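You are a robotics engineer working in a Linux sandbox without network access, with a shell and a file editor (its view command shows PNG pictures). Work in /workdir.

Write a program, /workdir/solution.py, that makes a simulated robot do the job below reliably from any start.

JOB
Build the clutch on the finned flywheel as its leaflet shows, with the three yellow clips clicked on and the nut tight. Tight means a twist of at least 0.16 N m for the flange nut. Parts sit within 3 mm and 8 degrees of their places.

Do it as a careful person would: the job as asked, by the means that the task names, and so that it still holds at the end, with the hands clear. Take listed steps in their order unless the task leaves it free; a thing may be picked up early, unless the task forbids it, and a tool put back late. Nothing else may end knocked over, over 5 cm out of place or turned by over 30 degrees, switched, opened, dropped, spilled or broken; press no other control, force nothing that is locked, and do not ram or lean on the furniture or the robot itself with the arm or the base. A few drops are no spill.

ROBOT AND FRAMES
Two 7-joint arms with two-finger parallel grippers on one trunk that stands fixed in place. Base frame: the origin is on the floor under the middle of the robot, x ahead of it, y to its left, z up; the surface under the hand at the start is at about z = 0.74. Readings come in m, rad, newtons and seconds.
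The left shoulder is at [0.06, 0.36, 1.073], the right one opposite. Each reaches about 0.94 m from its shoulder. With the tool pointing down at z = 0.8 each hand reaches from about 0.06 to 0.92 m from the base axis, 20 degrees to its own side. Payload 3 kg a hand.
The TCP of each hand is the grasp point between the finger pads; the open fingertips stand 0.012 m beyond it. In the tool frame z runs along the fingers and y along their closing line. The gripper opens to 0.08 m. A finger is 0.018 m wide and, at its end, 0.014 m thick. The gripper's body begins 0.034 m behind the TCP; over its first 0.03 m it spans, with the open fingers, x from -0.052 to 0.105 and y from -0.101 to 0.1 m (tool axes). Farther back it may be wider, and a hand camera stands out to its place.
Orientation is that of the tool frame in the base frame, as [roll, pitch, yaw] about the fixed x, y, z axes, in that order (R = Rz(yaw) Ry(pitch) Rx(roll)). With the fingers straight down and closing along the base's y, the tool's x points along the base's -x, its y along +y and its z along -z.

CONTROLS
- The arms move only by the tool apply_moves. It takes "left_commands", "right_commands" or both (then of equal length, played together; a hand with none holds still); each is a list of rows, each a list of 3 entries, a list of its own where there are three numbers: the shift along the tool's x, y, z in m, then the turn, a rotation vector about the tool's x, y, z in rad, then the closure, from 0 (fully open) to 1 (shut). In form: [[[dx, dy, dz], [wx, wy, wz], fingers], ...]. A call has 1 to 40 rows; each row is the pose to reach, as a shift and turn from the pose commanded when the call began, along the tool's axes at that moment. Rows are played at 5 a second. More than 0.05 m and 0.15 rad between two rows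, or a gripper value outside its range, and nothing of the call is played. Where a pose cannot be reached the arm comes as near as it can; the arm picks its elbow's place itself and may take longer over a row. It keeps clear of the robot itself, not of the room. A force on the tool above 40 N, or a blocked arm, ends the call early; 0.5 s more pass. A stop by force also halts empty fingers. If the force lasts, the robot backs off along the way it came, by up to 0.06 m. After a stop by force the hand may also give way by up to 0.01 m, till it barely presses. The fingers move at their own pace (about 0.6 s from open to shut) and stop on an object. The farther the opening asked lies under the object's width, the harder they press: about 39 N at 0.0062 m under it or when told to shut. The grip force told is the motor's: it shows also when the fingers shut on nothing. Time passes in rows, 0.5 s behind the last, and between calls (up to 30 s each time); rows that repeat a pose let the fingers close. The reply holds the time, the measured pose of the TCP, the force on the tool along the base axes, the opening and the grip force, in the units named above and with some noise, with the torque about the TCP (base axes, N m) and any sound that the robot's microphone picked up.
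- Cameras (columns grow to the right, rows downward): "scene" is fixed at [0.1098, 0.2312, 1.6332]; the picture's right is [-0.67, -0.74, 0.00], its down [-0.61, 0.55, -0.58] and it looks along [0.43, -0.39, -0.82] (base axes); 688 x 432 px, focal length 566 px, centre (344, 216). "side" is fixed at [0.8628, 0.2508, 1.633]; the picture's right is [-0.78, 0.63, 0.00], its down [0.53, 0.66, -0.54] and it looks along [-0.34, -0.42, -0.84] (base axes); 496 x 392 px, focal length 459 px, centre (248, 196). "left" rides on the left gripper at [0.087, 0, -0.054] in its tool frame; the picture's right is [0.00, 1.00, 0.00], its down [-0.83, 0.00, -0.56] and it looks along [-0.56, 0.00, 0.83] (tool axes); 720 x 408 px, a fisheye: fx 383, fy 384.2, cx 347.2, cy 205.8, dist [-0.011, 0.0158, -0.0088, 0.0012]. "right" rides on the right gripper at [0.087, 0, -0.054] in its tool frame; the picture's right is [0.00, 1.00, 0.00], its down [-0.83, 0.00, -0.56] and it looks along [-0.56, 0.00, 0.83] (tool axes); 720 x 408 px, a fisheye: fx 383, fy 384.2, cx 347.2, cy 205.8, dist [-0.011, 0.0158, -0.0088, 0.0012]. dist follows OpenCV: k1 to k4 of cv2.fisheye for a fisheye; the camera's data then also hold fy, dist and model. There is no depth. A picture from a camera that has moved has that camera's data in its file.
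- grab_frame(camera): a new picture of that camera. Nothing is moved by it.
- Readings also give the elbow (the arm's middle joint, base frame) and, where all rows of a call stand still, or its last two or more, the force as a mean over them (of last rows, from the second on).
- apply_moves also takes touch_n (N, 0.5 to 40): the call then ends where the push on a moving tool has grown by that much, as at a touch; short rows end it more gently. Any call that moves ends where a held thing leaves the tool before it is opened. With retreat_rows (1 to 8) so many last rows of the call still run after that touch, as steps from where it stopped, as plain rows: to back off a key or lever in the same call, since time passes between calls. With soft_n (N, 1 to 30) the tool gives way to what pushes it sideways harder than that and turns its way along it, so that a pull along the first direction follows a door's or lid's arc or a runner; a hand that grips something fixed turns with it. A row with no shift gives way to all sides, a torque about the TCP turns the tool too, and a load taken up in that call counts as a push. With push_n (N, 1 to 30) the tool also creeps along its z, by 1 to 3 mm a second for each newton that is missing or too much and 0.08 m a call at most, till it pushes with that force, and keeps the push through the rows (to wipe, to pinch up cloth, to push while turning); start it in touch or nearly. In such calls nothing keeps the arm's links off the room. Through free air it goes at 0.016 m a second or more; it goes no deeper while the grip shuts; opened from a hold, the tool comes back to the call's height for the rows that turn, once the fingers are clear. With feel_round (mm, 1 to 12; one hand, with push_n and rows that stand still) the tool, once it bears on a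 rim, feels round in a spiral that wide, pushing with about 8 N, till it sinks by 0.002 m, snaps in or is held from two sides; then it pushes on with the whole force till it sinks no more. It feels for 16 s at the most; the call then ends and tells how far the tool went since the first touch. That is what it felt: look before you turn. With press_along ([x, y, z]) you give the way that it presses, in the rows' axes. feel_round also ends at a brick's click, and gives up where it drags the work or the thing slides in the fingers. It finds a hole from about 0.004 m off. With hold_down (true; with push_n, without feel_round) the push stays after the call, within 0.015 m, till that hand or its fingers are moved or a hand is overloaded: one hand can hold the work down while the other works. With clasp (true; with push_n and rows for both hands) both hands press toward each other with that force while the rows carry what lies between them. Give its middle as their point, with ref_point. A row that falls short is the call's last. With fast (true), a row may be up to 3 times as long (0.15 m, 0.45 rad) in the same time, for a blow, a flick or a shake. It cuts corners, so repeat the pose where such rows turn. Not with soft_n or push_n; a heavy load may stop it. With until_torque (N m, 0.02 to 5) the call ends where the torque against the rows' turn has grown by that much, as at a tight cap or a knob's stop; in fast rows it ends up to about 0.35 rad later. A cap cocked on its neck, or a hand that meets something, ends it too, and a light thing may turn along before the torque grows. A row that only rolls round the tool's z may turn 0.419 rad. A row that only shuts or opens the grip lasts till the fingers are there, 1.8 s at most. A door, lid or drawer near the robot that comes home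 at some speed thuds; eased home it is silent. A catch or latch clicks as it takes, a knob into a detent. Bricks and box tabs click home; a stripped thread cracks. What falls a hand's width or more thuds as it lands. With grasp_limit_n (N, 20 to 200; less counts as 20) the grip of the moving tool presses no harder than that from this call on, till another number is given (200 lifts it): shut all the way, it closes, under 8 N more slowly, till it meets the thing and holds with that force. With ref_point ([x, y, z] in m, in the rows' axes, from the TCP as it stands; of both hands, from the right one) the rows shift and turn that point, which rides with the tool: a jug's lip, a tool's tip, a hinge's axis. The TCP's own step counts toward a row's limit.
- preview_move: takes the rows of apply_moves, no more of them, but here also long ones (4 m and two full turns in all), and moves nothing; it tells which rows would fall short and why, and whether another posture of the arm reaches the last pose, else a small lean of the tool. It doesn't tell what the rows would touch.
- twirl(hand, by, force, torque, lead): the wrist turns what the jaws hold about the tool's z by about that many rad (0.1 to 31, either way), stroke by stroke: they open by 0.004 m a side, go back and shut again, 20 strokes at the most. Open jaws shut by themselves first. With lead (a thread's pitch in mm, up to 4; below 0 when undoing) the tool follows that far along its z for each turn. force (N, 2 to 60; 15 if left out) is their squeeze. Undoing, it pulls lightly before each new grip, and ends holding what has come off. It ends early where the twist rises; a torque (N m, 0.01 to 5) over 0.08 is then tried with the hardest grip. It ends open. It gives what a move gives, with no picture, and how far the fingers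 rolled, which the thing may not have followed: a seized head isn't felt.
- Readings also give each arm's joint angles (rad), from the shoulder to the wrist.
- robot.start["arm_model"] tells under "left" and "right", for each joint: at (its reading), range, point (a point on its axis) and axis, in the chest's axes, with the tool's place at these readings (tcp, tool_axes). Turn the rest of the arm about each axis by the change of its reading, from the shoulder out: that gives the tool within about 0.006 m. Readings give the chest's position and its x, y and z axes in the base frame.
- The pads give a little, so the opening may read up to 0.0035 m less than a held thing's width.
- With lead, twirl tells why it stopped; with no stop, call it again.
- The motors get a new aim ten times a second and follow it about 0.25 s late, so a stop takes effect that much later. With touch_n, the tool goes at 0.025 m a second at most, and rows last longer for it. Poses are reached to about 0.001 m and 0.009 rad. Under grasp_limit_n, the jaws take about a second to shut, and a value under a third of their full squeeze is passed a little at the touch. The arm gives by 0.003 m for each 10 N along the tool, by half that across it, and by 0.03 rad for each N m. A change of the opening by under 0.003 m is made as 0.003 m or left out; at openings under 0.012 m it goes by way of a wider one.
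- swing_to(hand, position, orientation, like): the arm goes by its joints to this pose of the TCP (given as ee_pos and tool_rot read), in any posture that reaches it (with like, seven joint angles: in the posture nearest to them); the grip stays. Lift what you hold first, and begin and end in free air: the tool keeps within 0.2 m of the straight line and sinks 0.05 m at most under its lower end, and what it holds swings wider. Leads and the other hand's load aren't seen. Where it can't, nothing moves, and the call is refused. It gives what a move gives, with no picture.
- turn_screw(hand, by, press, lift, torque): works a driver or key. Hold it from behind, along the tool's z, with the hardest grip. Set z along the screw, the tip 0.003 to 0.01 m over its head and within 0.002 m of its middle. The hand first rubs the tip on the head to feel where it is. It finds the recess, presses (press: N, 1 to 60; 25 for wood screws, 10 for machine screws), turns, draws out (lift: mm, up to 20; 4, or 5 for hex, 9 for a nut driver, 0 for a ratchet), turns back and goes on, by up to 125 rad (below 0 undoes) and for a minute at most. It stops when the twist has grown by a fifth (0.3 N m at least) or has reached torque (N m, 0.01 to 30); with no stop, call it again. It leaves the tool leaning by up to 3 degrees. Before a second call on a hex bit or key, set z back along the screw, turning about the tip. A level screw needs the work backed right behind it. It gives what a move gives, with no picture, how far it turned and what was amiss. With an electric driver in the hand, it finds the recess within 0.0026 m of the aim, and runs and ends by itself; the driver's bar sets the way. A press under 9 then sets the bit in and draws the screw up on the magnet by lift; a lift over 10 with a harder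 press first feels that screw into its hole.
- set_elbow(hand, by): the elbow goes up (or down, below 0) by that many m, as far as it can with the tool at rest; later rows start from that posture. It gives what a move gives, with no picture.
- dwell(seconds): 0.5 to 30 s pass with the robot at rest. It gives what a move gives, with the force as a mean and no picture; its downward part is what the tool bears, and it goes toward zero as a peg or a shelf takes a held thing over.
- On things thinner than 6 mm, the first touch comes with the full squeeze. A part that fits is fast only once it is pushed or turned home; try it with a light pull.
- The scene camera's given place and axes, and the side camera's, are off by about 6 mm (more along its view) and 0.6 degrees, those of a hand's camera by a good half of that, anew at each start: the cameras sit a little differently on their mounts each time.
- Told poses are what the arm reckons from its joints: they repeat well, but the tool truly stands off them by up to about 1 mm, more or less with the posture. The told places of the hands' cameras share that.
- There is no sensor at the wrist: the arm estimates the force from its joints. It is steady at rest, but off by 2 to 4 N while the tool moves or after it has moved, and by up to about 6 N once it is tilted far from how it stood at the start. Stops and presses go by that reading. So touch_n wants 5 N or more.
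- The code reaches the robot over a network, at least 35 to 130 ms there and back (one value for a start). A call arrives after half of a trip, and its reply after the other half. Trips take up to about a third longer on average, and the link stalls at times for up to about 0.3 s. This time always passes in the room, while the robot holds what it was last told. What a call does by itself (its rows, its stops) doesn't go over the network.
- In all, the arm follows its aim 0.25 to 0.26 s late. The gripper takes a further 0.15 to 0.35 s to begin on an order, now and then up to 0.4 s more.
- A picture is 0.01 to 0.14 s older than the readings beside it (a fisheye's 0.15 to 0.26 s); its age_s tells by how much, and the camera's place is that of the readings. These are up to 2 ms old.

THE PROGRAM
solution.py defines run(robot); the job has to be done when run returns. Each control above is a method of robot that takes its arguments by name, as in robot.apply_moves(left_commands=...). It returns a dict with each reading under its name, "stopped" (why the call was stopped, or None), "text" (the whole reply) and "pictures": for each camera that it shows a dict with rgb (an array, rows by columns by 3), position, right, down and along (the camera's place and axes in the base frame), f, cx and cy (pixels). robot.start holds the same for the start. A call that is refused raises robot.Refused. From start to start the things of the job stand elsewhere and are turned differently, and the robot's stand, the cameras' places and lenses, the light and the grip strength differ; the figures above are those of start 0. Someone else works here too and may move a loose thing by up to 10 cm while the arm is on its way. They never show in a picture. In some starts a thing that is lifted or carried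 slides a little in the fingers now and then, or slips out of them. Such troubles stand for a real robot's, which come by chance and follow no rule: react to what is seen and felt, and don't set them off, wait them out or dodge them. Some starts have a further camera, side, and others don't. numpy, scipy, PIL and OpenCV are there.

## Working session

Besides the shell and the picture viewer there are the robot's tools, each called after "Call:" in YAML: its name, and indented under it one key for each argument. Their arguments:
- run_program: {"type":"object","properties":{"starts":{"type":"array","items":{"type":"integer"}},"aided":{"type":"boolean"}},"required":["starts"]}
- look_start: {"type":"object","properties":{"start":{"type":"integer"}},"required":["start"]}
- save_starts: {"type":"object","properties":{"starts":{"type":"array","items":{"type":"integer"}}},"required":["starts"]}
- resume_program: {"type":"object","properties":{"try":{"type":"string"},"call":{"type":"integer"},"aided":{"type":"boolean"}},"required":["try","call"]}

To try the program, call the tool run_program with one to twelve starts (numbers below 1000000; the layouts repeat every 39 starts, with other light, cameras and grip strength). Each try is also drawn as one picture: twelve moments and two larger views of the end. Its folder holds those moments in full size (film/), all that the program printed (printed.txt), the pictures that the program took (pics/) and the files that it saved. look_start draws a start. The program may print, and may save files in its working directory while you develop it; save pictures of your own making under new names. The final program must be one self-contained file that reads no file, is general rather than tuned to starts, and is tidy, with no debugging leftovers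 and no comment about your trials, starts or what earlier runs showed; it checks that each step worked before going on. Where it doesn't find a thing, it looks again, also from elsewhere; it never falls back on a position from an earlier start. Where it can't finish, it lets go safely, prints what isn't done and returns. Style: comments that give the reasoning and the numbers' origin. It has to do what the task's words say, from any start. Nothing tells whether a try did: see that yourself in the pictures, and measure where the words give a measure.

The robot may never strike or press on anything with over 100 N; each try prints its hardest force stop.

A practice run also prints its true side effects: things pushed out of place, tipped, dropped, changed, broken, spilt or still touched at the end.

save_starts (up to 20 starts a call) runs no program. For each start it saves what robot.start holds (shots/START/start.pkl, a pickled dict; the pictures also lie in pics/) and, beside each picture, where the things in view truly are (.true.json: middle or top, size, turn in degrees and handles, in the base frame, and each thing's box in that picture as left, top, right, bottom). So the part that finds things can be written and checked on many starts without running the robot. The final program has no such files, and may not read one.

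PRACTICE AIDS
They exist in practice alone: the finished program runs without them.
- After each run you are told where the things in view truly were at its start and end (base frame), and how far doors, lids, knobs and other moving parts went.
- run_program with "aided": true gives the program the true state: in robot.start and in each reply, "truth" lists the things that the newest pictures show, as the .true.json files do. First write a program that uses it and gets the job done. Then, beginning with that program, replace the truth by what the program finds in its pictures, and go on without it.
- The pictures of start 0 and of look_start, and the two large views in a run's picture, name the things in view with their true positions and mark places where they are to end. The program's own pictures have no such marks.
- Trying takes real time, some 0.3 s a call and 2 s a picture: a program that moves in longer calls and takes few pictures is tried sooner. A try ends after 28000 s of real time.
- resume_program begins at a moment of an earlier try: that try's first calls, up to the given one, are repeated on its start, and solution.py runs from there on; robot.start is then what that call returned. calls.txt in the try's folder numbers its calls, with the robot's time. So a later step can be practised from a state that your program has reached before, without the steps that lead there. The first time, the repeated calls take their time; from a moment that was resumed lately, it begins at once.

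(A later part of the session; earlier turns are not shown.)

```bash
cd /workdir && head -c 29000 src/70_job.py
```

```text
# ---------------------------------------------------------------------------
# Handling
# ---------------------------------------------------------------------------

class Load:
    """A part in the fingers; held is its pose in the tool frame."""

    def __init__(self, part, grip, held):
        self.part, self.grip, self.held = part, grip, held

    def hang(self, lean):
        """How far the part or the fingertips reach below the TCP."""
        lowest = Part(self.part.shape, Pose(axes=tool_axes(0.0, lean)) @ self.held).rims()[:, 2].min()
        return max(-lowest, TIP * np.cos(lean) + 9 * MM * abs(np.sin(lean)))

    def tcp_for(self, place, yaw, lean=0.0, point=(0, 0, 0)):
        """Where the TCP has to be for this point of the part to be at that place."""
        return place - tool_axes(yaw, lean) @ self.held(point)


def back_to(height, pos, yaw, lean):
    """The point at this height on the tool's axis."""
    axis = tool_axes(yaw, lean)[:, 2]
    return pos + axis * (height - pos[2]) / axis[2]


class Handler:
    """Looks for parts, takes them, carries them and puts them down."""

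    def __init__(self, robot):
        self.hands = [Hand(robot, side) for side in ("left", "right")]
        self.bench = Bench()
        self.attempt = None         # the grip that is being tried, as in Bench.mishaps

    def free_height(self, hand):
        """The TCP's height at which the fingers and their load pass 12 mm over the stud."""
        return self.bench.level + (STUD_TOP + 12) * MM + (hand.load.hang(hand.lean) if hand.load else TIP)

    def go(self, hand, pos, yaw=None, lean=None, **options):
        hand.move(pos, yaw, lean, **options)
        self.check(hand, pos)

    def check(self, hand, pos):
        self.check_load(hand)
        if hand.stopped or np.linalg.norm(hand.pos - pos) > 6 * MM:
            raise Trouble(f"the {hand.side} hand did not get where it was sent")

    def check_load(self, hand):
        if hand.load and hand.opening < hand.load.grip.hold.width - 4.5 * MM:
            name, hand.load = hand.load.part.shape.name, None
            raise Trouble(f"the {name} has left the fingers")

    def rise(self, hand, height=None):
        height = height or self.free_height(hand)
        if hand.pos[2] < height - 3 * MM:
            self.go(hand, back_to(height, hand.pos, hand.yaw, hand.lean))

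    def route(self, hand, end):
        """Stances that lead to this one. Where turning on the way would be tight, the hand turns upright on the spot."""
        hub = np.append(hand.shoulder[:2] + (0.45, -0.2 * hand.out), max(hand.pos[2], end[0][2]))
        routes = [[end]] + [[(at, np.clip(yaw, *hand.yaw_range(at)), 0.0) for yaw in (hand.yaw, end[1])] + [end]
                            for at in (hand.pos, end[0], hub)]

        def room(tool):
            return min(hand.room(self.bench.fixtures, tool, hand.opening), tool.pos[2] - self.free_height(hand) + 0.025)

        def least_room(route):
            postures = [hand.joints] + [hand.posture(*stance) for stance in route]
            return (min(room(hand.chain(joints)[0]) for leg in zip(postures, postures[1:])
                        for joints in np.linspace(*leg, 2 + int(abs(leg[1] - leg[0]).max() / 0.1)))
                    - max(hand.stretch(*stance) > REACH for stance in route))

        # No route has more room than its ends.
        enough = min(0.015, room(hand.pose) - 2 * MM, room(Pose(end[0], tool_axes(*end[1:]))) - 2 * MM)
        return next((route for route in routes if least_room(route) >= enough), None) or max(routes, key=least_room)

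    def travel(self, hand, pos, yaw, lean=0.0):
        """Go up, across and, if pos is lower than the free height, stop above it."""
        self.rise(hand)
        end = (back_to(max(self.free_height(hand), pos[2]), pos, yaw, lean), yaw, lean)
        for stance in self.route(hand, end):
            if np.linalg.norm(stance[0] - hand.pos) > 2 * MM or abs(stance[1] - hand.yaw) + abs(stance[2] - hand.lean) > 0.03:
                hand.swing(*stance)
                self.check(hand, stance[0])

    def park(self, hand):
        pos = np.array([0.38, 0.36 * hand.out, self.bench.level + 0.31])
        if np.linalg.norm(hand.pos - pos) > 0.02:
            self.travel(hand, pos, 0.0)

    def use(self, hand):
        for other in self.hands:
            if other is not hand:
                self.park(other)

    def survey(self):
        """Picture the whole table from 0.25 m up, in three rows, and find everything anew."""
        views = []
        for hand, rows in zip(self.hands, ((0.17,), (-0.35, -0.09))):
            self.use(hand)
            hand.set_jaws(WIDE)
            mine, xs = [], [0.37, 0.51, 0.64, 0.77]
            for y in rows:
                for x in xs:
                    self.travel(hand, np.array([x, y, self.bench.level + 0.25]), 0.0)
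                    mine.append(hand.look())
                xs.reverse()
            if hand.wood is None:
                find_pads(hand, mine[0])
                hand.wood = np.median(np.vstack([view.chroma[view.clear > 0] for view in mine]), axis=0) @ (1, 1j)
            views += mine
        self.bench.take_in(views)

    def look_at_shims(self):
        """Picture the shims closely from two sides, which tells how each lies. The rack is found by them."""
        bench = self.bench
        shims = sorted((part for part in bench.loose if part.shape is SHIM), key=lambda part: part.middle[1])
        while shims:
            centre = np.append(shims[len(shims) // 2].middle[:2], bench.level)
            hand = min(self.hands, key=lambda h: apart(h.shoulder, centre) - 0.1 * (h.side == "right"))
            self.use(hand)
            yaw, views = bearing(centre - hand.shoulder), []
            for aside in (0.035, -0.035):
                self.travel(hand, centre + 0.13 * UP + aside * heading(yaw + np.pi / 2), yaw)
                views.append(hand.look())
            bench.rack = bench.rack or find_rack(views, centre)
            for shim in [shim for shim in shims if apart(shim.middle, centre) < 0.075]:
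                shims.remove(shim)
                shim.pose = bench.find_rest(views, shim)

    def locate(self, view, part):
        """Measure a part that should be within 15 mm of where it was seen last."""
        shape, starts = part.shape, [part.pose]
        for _, pose in search(view, shape, part.middle, 0.015, max(0.4 * MM, shape.radius / 70), 2):
            if part is self.bench.flywheel:
                pose = turn_to_match([view], shape, pose)
            elif shape.period:
                pose = Pose.flat(pose.pos, part.yaw + wrap(pose.yaw - part.yaw, shape.period))
            starts.append(pose if shape.period else Pose(pose.pos, part.pose.axes))
        pose = max((fit([view], shape, start, on_table(shape)) for start in starts), key=lambda p: match([view], shape, p))
        if match([view], shape, pose) < 0.5 or not coloured(view, shape, pose):
            raise Trouble(f"the {shape.name} is not where it was")
        part.pose = pose

    def examine(self, part, grip):
        """Hover over a part as for this grip, and measure it and its neighbours."""
        hand = grip.hand
        self.use(hand)
        self.attempt = (hand, *grip.stance(part)[:2])
        self.travel(hand, *grip.stance(part))
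        view = hand.look()
        self.locate(view, part)
        for other in self.bench.loose:
            if other is not part and apart(other.middle, part.middle) < 0.09:
                pose = fit([view], other.shape, other.pose, on_table(other.shape), (10, 6, 3, 2))
                if match([view], other.shape, pose) > 0.7:
                    other.pose = pose

    def take(self, part, grip):
        hand, shape, hold = grip.hand, part.shape, grip.hold
        self.use(hand)
        hand.set_jaws(hold.opening)
        pos, yaw, lean = grip.stance(part)
        self.attempt = (hand, pos, yaw)
        if apart(back_to(hand.pos[2], pos, yaw, lean), hand.pos) > 0.01 or abs(yaw - hand.yaw) + abs(lean - hand.lean) > 0.1:
            self.travel(hand, pos, yaw, lean)
        # The last picture is taken with the fingertips still 12 mm or more above the part.
        low = pos[2] + max(shape.height - hold.point[2] + 0.012, 0.03)
        self.go(hand, back_to(low, pos, yaw, lean), yaw, lean)
        view = hand.look()
        part.pose = fit([view], shape, part.pose, on_table(shape))
        if match([view], shape, part.pose) < 0.4:
            raise Trouble(f"the {shape.name} is not where it was")
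        pos, yaw, lean = grip.stance(part)
        self.go(hand, back_to(low - 0.008, pos, yaw, lean), yaw, lean)
        if hold.feel:
            self.go(hand, back_to(pos[2] + 3 * MM, pos, yaw, lean), pace=0.004, touch_n=8)
            if hand.move(pos - 4 * MM * UP, pace=0.0006, touch_n=5):
                raise Trouble(f"the fingertips did not touch down beside the {shape.name}")
        else:
            self.go(hand, pos, pace=0.004, touch_n=8)
        hand.set_jaws(0.0)
        if not -4 * MM < hand.opening - hold.width < 2 * MM:
            raise Trouble(f"the jaws closed to {hand.opening / MM:.1f} mm on the {shape.name}")
        held = hand.pose.inverse() @ part.pose
        held.pos[1] -= (hand.pose.inverse()(Pose.flat(part.pose.pos, part.yaw)(hold.point)))[1]   # the jaws centre it
        hand.load, self.attempt = Load(part, grip, held), None
        self.go(hand, back_to(hand.pos[2] + 0.015, hand.pos, hand.yaw, lean), pace=0.005)
        self.measure_load(hand, hand.look())

    def measure_load(self, hand, view):
        """See how the load sits. It may have slid along the pads, and swivelled between them."""
        load = hand.load
        shape, doubt = load.part.shape, spread(1, 1, 0.03, 0.05 * bool(load.part.shape.period))
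        slides = [Pose((x * MM, 0, z * MM), spin((0, pitch, 0)))
                  for x in (-6, -3, 0, 3, 6) for z in (-3, 0, 3, 6) for pitch in (-0.2, 0, 0.2)]
        poses = [fit([view], shape, view.tool @ slide @ load.held, doubt) for slide in [Pose()] + slides]
        # Unless another pose fits clearly better, it sits as it did.
        pose = max(poses, key=lambda p: match([view], shape, p) + 0.12 * (p is poses[0]))
        load.held = view.tool.inverse() @ pose
        Part(shape, pose).hide_in(view)

    def put_down(self, hand, near, suits=lambda part: True):
        """Set the load on the bare table, at a place and turn that suit what is to follow."""
        load, lean = hand.load, hand.lean
        part, shape = load.part, load.part.shape
        obstacles, opening = self.bench.obstacles(part), load.grip.hold.opening
        for place in free_places(self.bench, part, near)[:1500:3]:
            tries = []
            for yaw in ALL_ROUND[::2]:
                yaw = hand.wound(yaw, place)
                pos = load.tcp_for(place, yaw, lean, shape.middle)
                pos[2] = place[2] + load.hang(lean)
                tries.append((effort(hand, obstacles, pos, yaw, lean, opening), pos, yaw))
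            for cost, pos, yaw in sorted(tries, key=lambda t: t[0])[:3]:
                turned = (Pose(pos, tool_axes(yaw, lean)) @ load.held).yaw if shape.period else 0.0
                part.pose = Pose.flat(place, turned) @ Pose(-shape.middle)
                if cost < np.inf and suits(part):
                    self.travel(hand, pos, yaw, lean)
                    self.go(hand, back_to(pos[2] + 0.045, pos, yaw, lean), pace=0.015)
                    hand.move(pos - 0.5 * MM * UP, pace=0.003, touch_n=6)
                    self.check_load(hand)
                    self.release(hand, opening)
                    return
        raise Trouble(f"there is no free place for the {shape.name}")

    def release(self, hand, opening):
        hand.set_jaws(opening)
        hand.load = None
        self.rise(hand)


# ---------------------------------------------------------------------------
# The job
# ---------------------------------------------------------------------------

STROKE = 4 * TURN / 6           # four flats of the nut, well within the last joint's range
LEAD = 1.25 * MM / TURN         # the M8 stud's thread, per rad
TIGHT = 0.16                    # N m, as asked
PATIENCE = 9                   # setbacks after which the job is given up


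class Job(Handler):
    def __init__(self, robot):
        super().__init__(robot)
        self.worker, self.calibrated = None, []

    def build(self):
        """The leaflet's order: shims, shoes, clips, bush, drum, nut."""
        setbacks, ready = 0, False
        for shape, seats in SEATS.items():
            while self.bench.count_seated(shape) < len(seats):
                try:
                    if not ready:
                        self.prepare()
                        ready = True
                    if self.bench.pending:
                        self.make_sure(*self.bench.pending)
                    else:
                        self.mount(shape)
                except Trouble as trouble:
                    setbacks += 1
                    print(f"Setback {setbacks}: {trouble}.")
                    if setbacks >= PATIENCE:
                        raise
                    self.bench.mishaps += [self.attempt] * bool(self.attempt)
                    self.let_go()
                    ready, self.attempt = False, None

    def let_go(self):
        """Put down what is held and draw the hands back."""
        for hand in self.hands:
            try:
                if hand.load:
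                    self.rise(hand)
                    self.bench.note(pending=None)
                    self.put_down(hand, self.staging())
            except Trouble as trouble:
                print(f"While putting down: {trouble}.")
            if not hand.load and hand.pos[2] < self.free_height(hand) - 3 * MM:
                if hand.closure == 1:
                    hand.set_jaws(hand.opening + 8 * MM)
                hand.move(back_to(self.free_height(hand), hand.pos, hand.yaw, hand.lean), pace=0.015)

    def staging(self):
        """A point between the flywheel and the robot's middle, near which parts are put down."""
        return (self.bench.flywheel.middle + (0.5, -0.1 if self.worker is self.hands[1] else 0.1, 0)) / 2

    def prepare(self):
        """Find everything, see that a hand can work all round the flywheel, and measure that closely."""
        bench = self.bench
        self.survey()
        self.look_at_shims()
        flywheel = bench.flywheel
        by_nearness = sorted(self.hands, key=lambda h: apart(h.shoulder, flywheel.middle) - 0.1 * (h is self.worker))
        able = [hand for hand in by_nearness if can_work(bench, hand, flywheel.middle)]
        self.worker = hand = (able or by_nearness)[0]
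        if not able or any(in_the_way(bench, part, self.hands) is flywheel for part in bench.loose):
            self.fetch(flywheel, flywheel.middle, self.suits_flywheel)
        self.use(hand)
        hand.set_jaws(WIDE)
        views = []
        for i, turn in enumerate((-0.7,) if hand in self.calibrated else (-0.7, -2.1, 0.7, 2.1)):
            yaw = hand.mid_yaw(flywheel.middle) - hand.out * turn
            self.travel(hand, flywheel.middle + (0.1 + 0.04 * (i == 0)) * UP + 0.015 * heading(yaw), yaw)
            views.append(hand.look())
            if i == 0:
                self.locate(views[0], flywheel)
        if hand not in self.calibrated:
            flywheel.pose = calibrate(hand, views, flywheel.shape, flywheel.pose)
            if match(views, flywheel.shape, flywheel.pose) < 0.55:
                raise Trouble("the pictures of the flywheel do not agree")
            bench.level = flywheel.pose.pos[2]
            self.calibrated.append(hand)

    def suits_flywheel(self, flywheel):
        """A place that stays good even if the flywheel is set down 10 mm off."""
        return (can_work(self.bench, self.worker, flywheel.middle + (0.01, 0, 0))
                and not any(in_the_way(self.bench, part, self.hands) is flywheel for part in self.bench.loose))

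    def fetch(self, part, near, suits):
        """Bring a part to where the working hand can take it upright, with either hand and leaning if need be."""
        for examined in (False, True):
            options = grips(self.bench, part, self.hands, LEANS)
            if not options:
                raise Trouble(f"no hand can get at the {part.shape.name}")
            grip = min(options, key=lambda pair: pair[0] + 0.3 * (pair[1].hand is not self.worker))[1]
            if not examined:
                self.examine(part, grip)
        self.take(part, grip)
        self.put_down(grip.hand, near, suits)

    def mount(self, shape):
        """Get one more part of this kind onto the flywheel, or at least nearer to it."""
        bench, hand = self.bench, self.worker
        parts = [part for part in bench.loose if part.shape is shape]
        if not parts:
            raise Trouble(f"no loose {shape.name} is to be seen")
        part = min(parts, key=lambda p: (not straight_on(bench, p, hand), apart(p.middle, bench.flywheel.middle)))
        plan = straight_on(bench, part, hand)
        if plan:
            self.examine(part, plan[0])
            plan = straight_on(bench, part, hand)
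        if not plan:
            other = in_the_way(bench, part, self.hands)
            if other is bench.flywheel:
                raise Trouble(f"the flywheel stands too near a {shape.name}")
            if other:
                return self.fetch(other, self.staging(), lambda p: straight_on(bench, p, hand))
            return self.fetch(part, self.staging(), lambda p: straight_on(bench, p, hand))
        grip, seat = plan
        self.take(part, grip)
        bench.loose.remove(part)
        insert = {SHIM: self.drop_shim, SHOE: self.lower_shoe, CLIP: self.click_clip,
                  BUSH: self.lower_bush, DRUM: self.lower_drum, NUT: self.start_nut}[shape]
        for _ in range(3):
            if insert(self.line_up(seat)):
                self.release(hand, hand.opening + 8 * MM)
                bench.note(pending=(shape, seat))
                if not self.make_sure(shape, seat):
                    raise Trouble(f"the {shape.name} is not on its seat")
                return
        raise Trouble(f"the {shape.name} would not go on")

    def measure_flywheel(self, view):
        flywheel, shape = self.bench.flywheel, self.bench.flywheel.shape
        start = Pose.flat(np.append(flywheel.middle[:2], self.bench.level), flywheel.yaw)
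        flywheel.pose = fit([view], shape, start, spread(2, 0.2, 0, 0.03), (8, 5, 3, 2, 2))
        if match([view], shape, flywheel.pose) < 0.45:
            self.locate(view, flywheel)

    def line_up(self, seat):
        """Bring the load 3 mm over the pin or stud that it goes onto. Returns the TCP's place once it is seated.

        Part and flywheel are measured in the same picture, so that what is left of the camera's error cancels.
        """
        bench, hand = self.bench, self.worker
        load = hand.load
        shape = load.part.shape
        lift = ((PIVOT_TOP if shape in (SHIM, SHOE, CLIP) else STUD_TOP) + 3) * MM - seat.pos[2]
        yaw = seat_yaw(bench, shape, seat, load.grip)[1]
        self.travel(hand, load.tcp_for(bench.flywheel.pose(seat.pos), yaw) + 0.015 * heading(yaw), yaw)
        bench.pending = (shape, seat)       # should it slip out from here on, it may well land on its seat
        for attempt in range(4):
            view = hand.look()
            self.measure_load(hand, view)
            self.measure_flywheel(view)
            target = bench.flywheel.pose @ seat
            if shape is SHOE:
                yaw += wrap(target.yaw - (Pose(axes=tool_axes(yaw)) @ load.held).yaw)
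            goal = load.tcp_for(target.pos, yaw)
            if attempt and apart(goal, hand.pos) < 0.4 * MM:
                break
            if attempt == 0:
                self.go(hand, np.append(goal[:2], hand.pos[2]), yaw)
                self.go(hand, goal + (lift + 0.008) * UP, pace=0.012)
                self.go(hand, goal + lift * UP, pace=0.004, touch_n=8)
            hand.settle(goal + lift * UP)
        return goal

    def lower(self, pos, pace=0.002, touch_n=6):
        """Go down to pos till something is felt; returns by how much the hand stays above it."""
        self.worker.move(np.append(self.worker.pos[:2], pos[2]), pace=pace, touch_n=touch_n)
        self.check_load(self.worker)
        return self.worker.pos[2] - pos[2]

    def drop_shim(self, goal):
        # The fingertips stop 2 mm over the guide pins; the shim falls the rest of the way down its pivot.
        self.lower((self.bench.level + 33 * MM + TIP) * UP)
        return self.worker.pos[2] - goal[2] < (PIVOT_TOP - DISC_TOP - 1.5) * MM

    def lower_shoe(self, goal):
        # 2.5 mm above its seat the gripper's body is still 3 mm clear of the stud.
        # The pivot's chamfer guides it the last half millimetre, which takes some 6 N.
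        return self.lower(goal + 2.5 * MM * UP, touch_n=13) < 3 * MM

    def click_clip(self, goal):
        hand, snaps = self.worker, self.worker.snaps
        # It meets its pin 3.5 mm above the seat, and snaps on at 25 N or less.
        if self.lower(goal, 0.001, 5) > 5 * MM:
            return False
        for force in (28, 36):
            if hand.snaps == snaps:
                hand.press(force, 14)
                hand.ease()
        return True

    def lower_bush(self, goal):
        hand = self.worker
        if self.lower(goal, 0.003, 10) > 26 * MM:
            return False
        hand.press(20, 10)
        hand.ease()
        return True

    def lower_drum(self, goal):
        hand = self.worker
        # Its bore meets the bush 18 mm above the seat, and may be a push fit on it.
        if self.lower(goal, 0.003) > 21 * MM:
            return False
        hand.press(28, 16)
        hand.ease()
        return True

    def start_nut(self, goal):
        # The stud's tip enters it by 3 mm before the thread begins, 7.5 mm above the seat.
        if self.lower(goal, 0.001, 5) > 9.5 * MM:
            return False
        self.worker.roll(STROKE, LEAD * STROKE)
        return True

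    def find_on_seat(self, shape, seat):
        """The pose, on the flywheel, of a part that is on its seat or up to 18 mm above it; else None."""
        view, flywheel = self.worker.look(), self.bench.flywheel
        self.measure_flywheel(view)
        behind, poses = (assembly(self.bench.seated), flywheel.pose), []
        for height in np.arange(0, 19, 2) * MM:
            pose = flywheel.pose @ seat.nudged(np.r_[height * UP, 0, 0, 0])
            if shape in (DRUM, NUT):
                pose = turn_to_match([view], shape, pose)
            poses.append(fit([view], shape, pose, spread(0.3, 2, 0.02, 0.05 * bool(shape.period)), behind=behind))
        pose = max(poses, key=lambda p: match([view], shape, p, behind))
        if match([view], shape, pose, behind) > 0.6 and coloured(view, shape, pose):
            return flywheel.pose.inverse() @ pose

    def make_sure(self, shape, seat):
        """See that the part is home, else bring it home; then note it there."""
        bench, hand = self.bench, self.worker
        self.use(hand)
        for attempt in range(4):
            yaw = hand.mid_yaw(bench.flywheel.middle) + STROKE / 2 if shape is NUT else hand.yaw
            if attempt:
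                yaw += 0.7 * np.sign(hand.mid_yaw(bench.flywheel.middle) - yaw)
            self.travel(hand, bench.flywheel.middle + 0.11 * UP + 0.015 * heading(yaw), yaw)
            found = self.find_on_seat(shape, seat)
            if not found and attempt:
                bench.note(pending=None)
                return False
            if not found:
                continue
            if shape is NUT:
                found = self.screw_down(found, seat)
            if found.pos[2] - seat.pos[2] < 2 * MM and found.tilt < 0.07:
                bench.note(seated=(shape, Pose.flat(np.append(found.pos[:2], seat.pos[2]), found.yaw)))
                return True
            if shape is DRUM:
                hand.set_jaws(40 * MM)
                yaw = hand.wound(hand.yaw + np.pi / 2, hand.pos)
                self.travel(hand, bench.flywheel.middle, yaw)
                self.lower(bench.flywheel.middle + ((DRUM_SEAT + DRUM_WEB) * MM + TIP) * UP, 0.003)
                hand.press(28, 16)
                hand.ease()
        raise Trouble(f"the {shape.name} does not go home")

    def screw_down(self, nut, seat):
        """Turn the nut stroke by stroke till it is tight. Poses are on the flywheel."""
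        bench, hand = self.bench, self.worker
        hand.set_jaws(30 * MM)
        idle = []
        for _ in range(18):
            top_yaw, there = hand.mid_yaw(bench.flywheel.middle) + STROKE / 2, bench.flywheel.pose @ nut
            yaw = top_yaw + wrap(there.yaw + np.pi / 2 - top_yaw, TURN / 6)
            self.go(hand, there.pos + (5 * MM + TIP) * UP, yaw, pace=0.005)
            hand.set_jaws(0.0)
            if abs(hand.opening - 19 * MM) > 2 * MM:
                raise Trouble("the jaws did not meet the nut's flats")
            idle.append(hand.torque[2])
            if nut.pos[2] - seat.pos[2] > 2.5 * MM:
                hand.roll(STROKE, LEAD * STROKE)
            elif self.pull_tight(np.median(idle)):
                self.release(hand, 30 * MM)
                return nut
            hand.set_jaws(30 * MM)
            hand.roll(np.round((hand.yaw - top_yaw) / (TURN / 6)) * TURN / 6)
            nut = self.find_on_seat(NUT, seat)
            if not nut:
                raise Trouble("the nut is not to be seen on the stud")
        raise Trouble("the nut does not get tight")

    def pull_tight(self, idle):
        """One more stroke; True if it took enough twist. idle is what the torque reads with no load.

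        The flywheel stands loose and turns along at 0.1 N m. Pushed onto the table with
        15 N it holds about 0.4 N m, and its slipping then keeps the thread from harm.
        """
        hand = self.worker
        hand.roll(STROKE - 0.3, step=0.13, wait=6, push_n=15, until_torque=0.3)
        # After a long stroke the reading is off by up to 0.2 N m, after a short and slow one by 0.06.
        hand.roll(0.2, step=0.03, wait=6, push_n=15)
        twist = hand.torque[2] - idle
        hand.roll(-0.01)
        hand.ease()
        return twist > TIGHT + 0.08


def run(robot):
    job = Job(robot)
    try:
        job.build()
        print("The clutch is built.")
    except (Trouble, robot.Refused) as trouble:
        job.let_go()
        missing = [f"{len(seats) - job.bench.count_seated(shape)} x {shape.name}"
                   for shape, seats in SEATS.items() if job.bench.count_seated(shape) < len(seats)]
        print(f"Given up, as {trouble}. Not done: {', '.join(missing)}.")
    for hand in job.hands:
        try:
            job.park(hand)
        except (Trouble, robot.Refused) as trouble:
            print(f"While drawing back: {trouble}.")
```

```bash
cd /workdir && tail -c +29001 src/70_job.py; cat dev/build.sh dev/trace.py dev/sum.sh dev/resume.py
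```

```text
#!/bin/bash
# build.sh extra.py ... : core + extras -> solution.py
cd /workdir; cat src/[1-8]*.py "$@" > solution.py; python3 -m py_compile solution.py


# ---- development tracing ----
import json, functools, time, traceback, builtins
np.set_printoptions(suppress=True, linewidth=250)
_LOG = open('log.txt', 'w', buffering=1); _VIEWS = open('views.jsonl', 'w', buffering=1)
_S = dict(depth=0, n=0, pic=0, t=0, truth=[], known={}, job=None)
def log(*a): builtins.print('%4d %5.0f' % (_S['n'], _S['t']), ' ' * _S['depth'], *a, file=_LOG)
def print(*a): builtins.print(*a); log('PRINT', *a)
def mm(v): return np.round(np.array(v) * 1000, 1)
def ps(p): return '%s y%.1f t%.2f' % (mm(p.pos - [0, 0, 0.74]), np.degrees(p.yaw), p.tilt)
_KNOWN = ('hardest press', 't:', 'left_', 'right_', 'chest', 'left joints', 'right joints', 'stops so far', 'truth')
class _Robot:
    def __init__(s, r): s.r = r; s.start = r.start; s.Refused = r.Refused
    def __getattr__(s, k):
        def call(**kw):
            rep = getattr(s.r, k)(**kw); _S['n'] += 1; _S['t'] = rep.get('t', _S['t'])
            if k == 'grab_frame':
                _S['pic'] += 1; _S['truth'] = rep.get('truth', [])
                for t in _S['truth']:
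                    old = _S['known'].setdefault(t['name'], [])
                    if not any(np.linalg.norm(np.array(o) - t['centre']) < 0.004 for o in old):
                        old.append(t['centre'])
                        if _S['pic'] > 12 and t['centre'][2] < 0.775 + 0.03 * ('flywheel' in t['name']): log('   truth new', t['name'], t['centre'], t['yaw'], t['tilt'])
            elif k != 'dwell':
                side = 'left' if 'left_commands' in kw or kw.get('hand') == 'left' else 'right'
                opts = {a: b for a, b in kw.items() if 'commands' not in a} if k != 'swing_to' else 'swing'
                extra = [l[:110] for l in rep['text'].split('\n') if not l.startswith(_KNOWN)]
                log('.', side[0], mm(np.array(rep[side + '_ee_pos']) - [0, 0, 0.74]), 'o%.1f' % (1000 * rep[side + '_opening']), 'F', rep[side + '_contact_force'], 'Tz', rep[side + '_torque'][2], 'e%d' % (1000 * rep[side + '_elbow'][1]), opts or '', extra or '')
            return rep
        return call
def _wrap(cls, name, before=None, after=None):
    f = getattr(cls, name)
    @functools.wraps(f)
    def g(*a, **k):
        if before: log(name, before(*a, **k))
        _S['depth'] += 1
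        try: r = f(*a, **k)
        finally: _S['depth'] -= 1
        if after: log(name + ' ->', after(r, *a, **k))
        return r
    setattr(cls, name, g)
_match = match
def match(views, shape, pose, behind=None):
    _S['m'] = m = _match(views, shape, pose, behind); return m
def _tr(shape, p):
    c = [t for t in _S['truth'] if shape.name in t['name']]
    if not c: return ''
    mid = p(shape.middle + [0, 0, shape.height / 2]); t = min(c, key=lambda t: np.linalg.norm(t['centre'] - mid))
    return 'TRUTH-est %s tilt %s' % (mm(t['centre'] - mid).round(0), t['tilt'])
def _look(r, h):
    j = _S['job']; b = j.bench; P = lambda p: (p.pos.tolist(), p.axes.tolist())
    _VIEWS.write(json.dumps(dict(pic=_S['pic'], call=_S['n'], side=h.side, opening=h.opening, pose=P(h.pose), mount=P(h.mount), told=P(h.told_mount), wood=h.wood and (h.wood.real, h.wood.imag), level=b.level,
        fw=b.flywheel and P(b.flywheel.pose), seated=[(s.name, P(p)) for s, p in b.seated], pending=b.pending and (b.pending[0].name, P(b.pending[1])), loose=[(p.shape.name, P(p.pose)) for p in b.loose], rack=b.rack and P(b.rack.pose), load=h.load and (h.load.part.shape.name, P(h.load.held)), truth=_S['truth'])) + '\n')
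    return 'pic %d yaw %.2f lean %.2f elbow %s' % (_S['pic'], h.yaw, h.lean, h.elbow.round(2))
_g = lambda g, part: '%s %s %s yaw %.2f lean %.2f feel %d' % (part.shape.name, ps(part.pose), g.hand.side, g.stance(part)[1], g.lean, g.hold.feel)
_wrap(Hand, 'look', None, _look)
_wrap(Handler, 'survey', lambda j: '', lambda r, j: 'fw %s; ' % ps(j.bench.flywheel.pose) + '; '.join('%s %s' % (p.shape.name, mm(p.middle[:2]).round()) for p in j.bench.loose))
_wrap(Bench, 'map_out', None, lambda r, b, v: np.savez('map.npz', fixtures=b.fixtures, bare=b.bare))
_wrap(Handler, 'look_at_shims', None, lambda r, j: ps(j.bench.rack.pose))
_wrap(Bench, 'find_rest', None, lambda r, b, v, s: '%s m%.2f %s' % (ps(r), match(v, SHIM, r), _tr(SHIM, r)))
_wrap(Handler, 'locate', None, lambda r, j, v, p: '%s %s m%.2f %s' % (p.shape.name, ps(p.pose), _S['m'], _tr(p.shape, p.pose)))
_wrap(Handler, 'examine', lambda j, p, g: _g(g, p))
_wrap(Handler, 'take', lambda j, p, g: _g(g, p))
_wrap(Handler, 'put_down', lambda j, h, *a: h.load.part.shape.name)
_ml = Handler.measure_load
def _measure_load(j, h, v):
    import copy; w = copy.copy(v); w.clear = v.clear.copy(); l = h.load; sh = l.part.shape; old = l.held
    try: _ml(j, h, v)
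    finally: log('load', sh.name, mm(l.held(sh.middle)), 'shift', mm(l.held(sh.middle) - old(sh.middle)), 'tilt %.2f m%.2f' % ((v.tool @ l.held).tilt, _match([w], sh, v.tool @ l.held)), _tr(sh, v.tool @ l.held))
Handler.measure_load = _measure_load
_wrap(Job, 'prepare', lambda j: '', lambda r, j: '%s fw %s m%.2f mount %s' % (j.worker.side, ps(j.bench.flywheel.pose), _S['m'], mm(j.worker.mount.pos - j.worker.told_mount.pos)))
_wrap(Job, 'fetch', lambda j, p, *a: p.shape.name)
_wrap(Job, 'mount', lambda j, s: '======== ' + s.name)
_wrap(Job, 'measure_flywheel', None, lambda r, j, *a: '%s m%.2f' % (ps(j.bench.flywheel.pose), _S['m']))
_wrap(Job, 'line_up', lambda j, s: '', lambda r, j, s: 'goal %s off %s' % (mm(r - [0, 0, 0.74]), mm(j.worker.pos - r)))
_wrap(Job, 'lower', None, lambda r, *a, **k: mm(r))
_wrap(Job, 'find_on_seat', None, lambda r, j, sh, seat: '%s %s m%.2f %s' % (sh.name, r and '%s y%.1f t%.2f' % (mm(r.pos - seat.pos), np.degrees(r.yaw - seat.yaw), r.tilt), _S['m'], r and _tr(sh, j.bench.flywheel.pose @ r)))
_wrap(Job, 'pull_tight', lambda j, i: i, lambda r, *a: r)
_wrap(Job, 'make_sure', lambda j, s, seat: s.name)
_init = Job.__init__
def _jinit(j, robot): _init(j, robot); _S['job'] = j
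Job.__init__ = _jinit
_run = run
def run(robot):
    try: _run(_Robot(robot))
    except Exception: log(traceback.format_exc()); builtins.print(traceback.format_exc()[-600:])
#!/bin/bash
# sum.sh run_dir : short story of a try
grep 'PRINT\|mount =\|lower ->\|find_on_seat\|fetch\|Traceback\|pull_tight ->' runs/$1/log.txt | sed 's/  */ /g; s/mount ======== /== /; s/find_on_seat -> //; s/TRUTH-est /T/' | cut -c1-${2:-120}


# ---- restoring the job's state in a resumed try (set RUN, CALL before) ----
import pickle, glob, os
class _Start:
    def __init__(s, r, start): s.r = r; s.start = start
    def __getattr__(s, k): return getattr(s.r, k)
def restore(robot, run, call):
    SH = {s.name: s for s in (FLYWHEEL, SHIM, SHOE, CLIP, BUSH, DRUM, NUT, RACK)}; P = lambda p: Pose(p[0], np.array(p[1]))
    job = Job(_Start(robot, pickle.load(open('/workdir/shots/0/start.pkl', 'rb'))))
    rows = [json.loads(l) for l in open('/workdir/runs/%s/views.jsonl' % run)]
    before = [d for d in rows if d['call'] <= call]; d = next((d for d in rows if d['call'] > call), rows[-1])
    rep = robot.dwell(seconds=0.5); b = job.bench
    for h in job.hands:
        h.read(rep); h.take_attitude(); h.closure = float(np.clip(1 - h.opening / WIDE, 0, 1))
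        m = [e for e in before + [d] if e['side'] == h.side][-1]; h.mount, h.told_mount = P(m['mount']), P(m['told'])
        w = [e['wood'] for e in rows if e['side'] == h.side and e['wood']]; h.wood = complex(*w[0]) if w else None
    b.level = d['level']; b.seated = [(SH[s], P(p)) for s, p in d['seated']]; b.flywheel = Part(assembly(b.seated), P(d['fw']))
    b.loose = [Part(SH[s], P(p)) for s, p in d['loose']]; b.rack = d['rack'] and Part(RACK, P(d['rack']))
    f = '/workdir/runs/%s/map.npz' % run
    if os.path.exists(f): z = np.load(f); b.fixtures, b.bare = z['fixtures'], z['bare']
    job.worker = job.hands[d['side'] == 'right']; job.calibrated = [job.worker]
    return job
```

```bash
cd /workdir && for f in runs/0{2[5-9],3}*/log.txt; do grep -q "left the fingers" $f && { echo "== $f"; grep -B7 "left the fingers" $f | cut -c1-110 | sed 's/  */ /g' | grep -v 'look ->\|truth new' ; }; done | head -120
```

```text
== runs/032_start40/log.txt
 160 181 . r [659.3 133.3 17.4] o50.5 F [0.0, -0.6, 1.5] Tz 0.06 e-154 
 161 182 . r [659.2 133.2 31.8] o50.5 F [0.9, -0.1, -3.1] Tz -0.19 e-154 
 163 183 load shoe [ 0.3 1.4 16.6] shift [ 0.4 -0. -0.8] tilt 0.01 m0.91 TRUTH-est [ 1. 1. -0.] tilt 0
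 163 183 line_up 
 164 185 . r [658.7 133. 101.2] o40.6 F [-0.9, -0.2, -1.8] Tz -0.16 e-162 ['stopped in row 4 (right han
 164 185 PRINT Setback 1: the shoe has left the fingers.
== runs/032_start46/log.txt
 139 158 . r [595.5 84.8 42.6] o15.7 F [0.3, -0.2, -0.8] Tz -0.08 e-178 
 141 158 load shim [-0.2 -0.1 12. ] shift [-0.1 -0.1 0.3] tilt 0.00 m0.95 TRUTH-est [-0. 1. -0.] tilt 1
 141 158 line_up 
 142 160 . r [595.3 84.6 95.2] o15.7 F [-0.8, -0.7, -0.5] Tz -0.03 e-189 
 143 161 . r [ 634.9 -142.8 95.6] o0.0 F [-0.1, -1.3, 1.0] Tz -0.07 e-281 swing ['stopped (right hand):
 143 161 PRINT Setback 1: the shim has left the fingers.
--
 201 227 . r [717.8 31.1 32.2] o50.6 F [-0.8, -1.7, -0.9] Tz -0.01 e-199 
 203 228 load shoe [ 1.4 -1.5 17. ] shift [ 0.5 -0. -0.4] tilt 0.01 m0.98 TRUTH-est [-0. 0. 0.] tilt 0
 203 228 line_up 
 204 229 . r [717.8 31.4 101.8] o50.6 F [0.2, -1.2, -1.8] Tz -0.19 e-206 
 205 231 . r [652.4 -84.8 102.3] o0.0 F [0.9, -2.3, 0.8] Tz -0.09 e-256 swing ['stopped (right hand): the
 205 231 PRINT Setback 2: the shoe has left the fingers.
== runs/033_start40/log.txt
 374 428 PRINT Setback 2: the shoe would not go on.
 375 429 . r [ 698.5 -202.2 97.3] o50.5 F [0.6, -0.9, -1.8] Tz -0.22 e-304 
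 375 429 put_down shoe
 376 429 . r [ 698.4 -202.1 101.8] o50.5 F [-0.3, 0.1, -2.0] Tz -0.23 e-304 
 377 433 . r [ 580.4 -121.9 102.1] o50.5 F [1.3, -1.1, -0.3] Tz -0.04 e-274 swing 
 378 434 . r [ 579.7 -121.3 62.3] o50.5 F [0.5, -0.1, 1.1] Tz 0.0 e-265 
 379 436 . r [ 580.3 -121.5 31.1] o40.6 F [1.4, 0.7, 1.7] Tz 0.08 e-258 {'touch_n': 6} ['stopped in row 
 379 436 PRINT While putting down: the shoe has left the fingers.
--
 497 574 . r [517. 213.2 17.4] o21.8 F [-0.6, 0.3, -0.2] Tz -0.03 e-119 
 498 575 . r [516.8 213.2 31.9] o21.8 F [-1.0, 0.0, -2.3] Tz -0.3 e-121 
 500 576 load shoe [ 4.8 1.6 16.6] shift [ 0.6 -1.3 -0.6] tilt 0.01 m0.94 TRUTH-est [-1. 1. -0.] tilt 
 500 576 put_down shoe
 501 578 . r [517.3 212.4 101.6] o0.0 F [0.0, -0.1, -1.2] Tz -0.17 e-135 ['stopped in row 4 (right hand
 501 578 PRINT Setback 3: the shoe has left the fingers.
== runs/033_start46/log.txt
 71 86 . r [602.2 8.7 33.1] o15.7 F [-1.5, -1.3, 0.0] Tz -0.18 e-207 
 73 87 load shim [ 0.6 -0. 11.9] shift [-0.3 -0. -0.2] tilt 0.01 m1.00 TRUTH-est [-0. 1. 0.] tilt 1
 73 87 line_up 
 74 89 . r [602.2 8.9 95.8] o15.7 F [0.8, -1.4, 0.0] Tz 0.11 e-221 
 75 93 . r [ 640.6 -119.1 95.8] o0.0 F [0.4, -2.3, -0.6] Tz -0.03 e-270 swing ['stopped (right hand):
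 75 93 PRINT Setback 1: the shim has left the fingers.
== runs/033_start48/log.txt
 106 132 . l [749.4 76.9 55.9] o11.9 F [-0.8, -0.4, 1.0] Tz 0.06 e246 
 107 133 . l [749.3 76.9 70.5] o11.9 F [0.5, -1.4, -4.2] Tz -0.03 e248 
 109 134 load flywheel [-0.6 -0.1 56. ] shift [-0.4 -0.2 0.1] tilt 0.00 m0.83 TRUTH-est [0. 0. 0.] tilt
 109 134 put_down flywheel
 110 138 . l [749.3 77.2 140.4] o0.0 F [-1.6, -0.9, 1.6] Tz -0.06 e254 ['stopped in row 4 (left hand):
 110 138 PRINT Setback 2: the flywheel has left the fingers.
== runs/033_start74/log.txt
 146 186 . r [ 570.1 -179.7 41.4] o23.8 F [-0.1, -0.6, 0.4] Tz -0.02 e-283 
 149 188 . r [ 570.8 -179.6 34.2] o23.8 F [-0.6, 0.0, -0.1] Tz -0.06 e-281 
 150 189 . r [ 570.1 -180.1 13.9] o23.8 F [0.2, -0.6, 0.0] Tz -0.01 e-277 {'touch_n': 8} 
 151 191 . r [ 570.4 -180.3 12.4] o23.8 F [0.0, -0.4, 0.0] Tz 0.05 e-278 {'touch_n': 5} ['stopped in ro
 152 193 . r [ 570.5 -180.3 12.5] o14.6 F [0.0, -0.2, 0.1] Tz 0.07 e-278 
 153 194 . r [ 570.9 -180.6 21.1] o0.0 F [0.4, 0.0, -2.4] Tz -0.22 e-277 ['stopped in row 3 (right han
 153 194 PRINT Setback 1: the shim has left the fingers.
```

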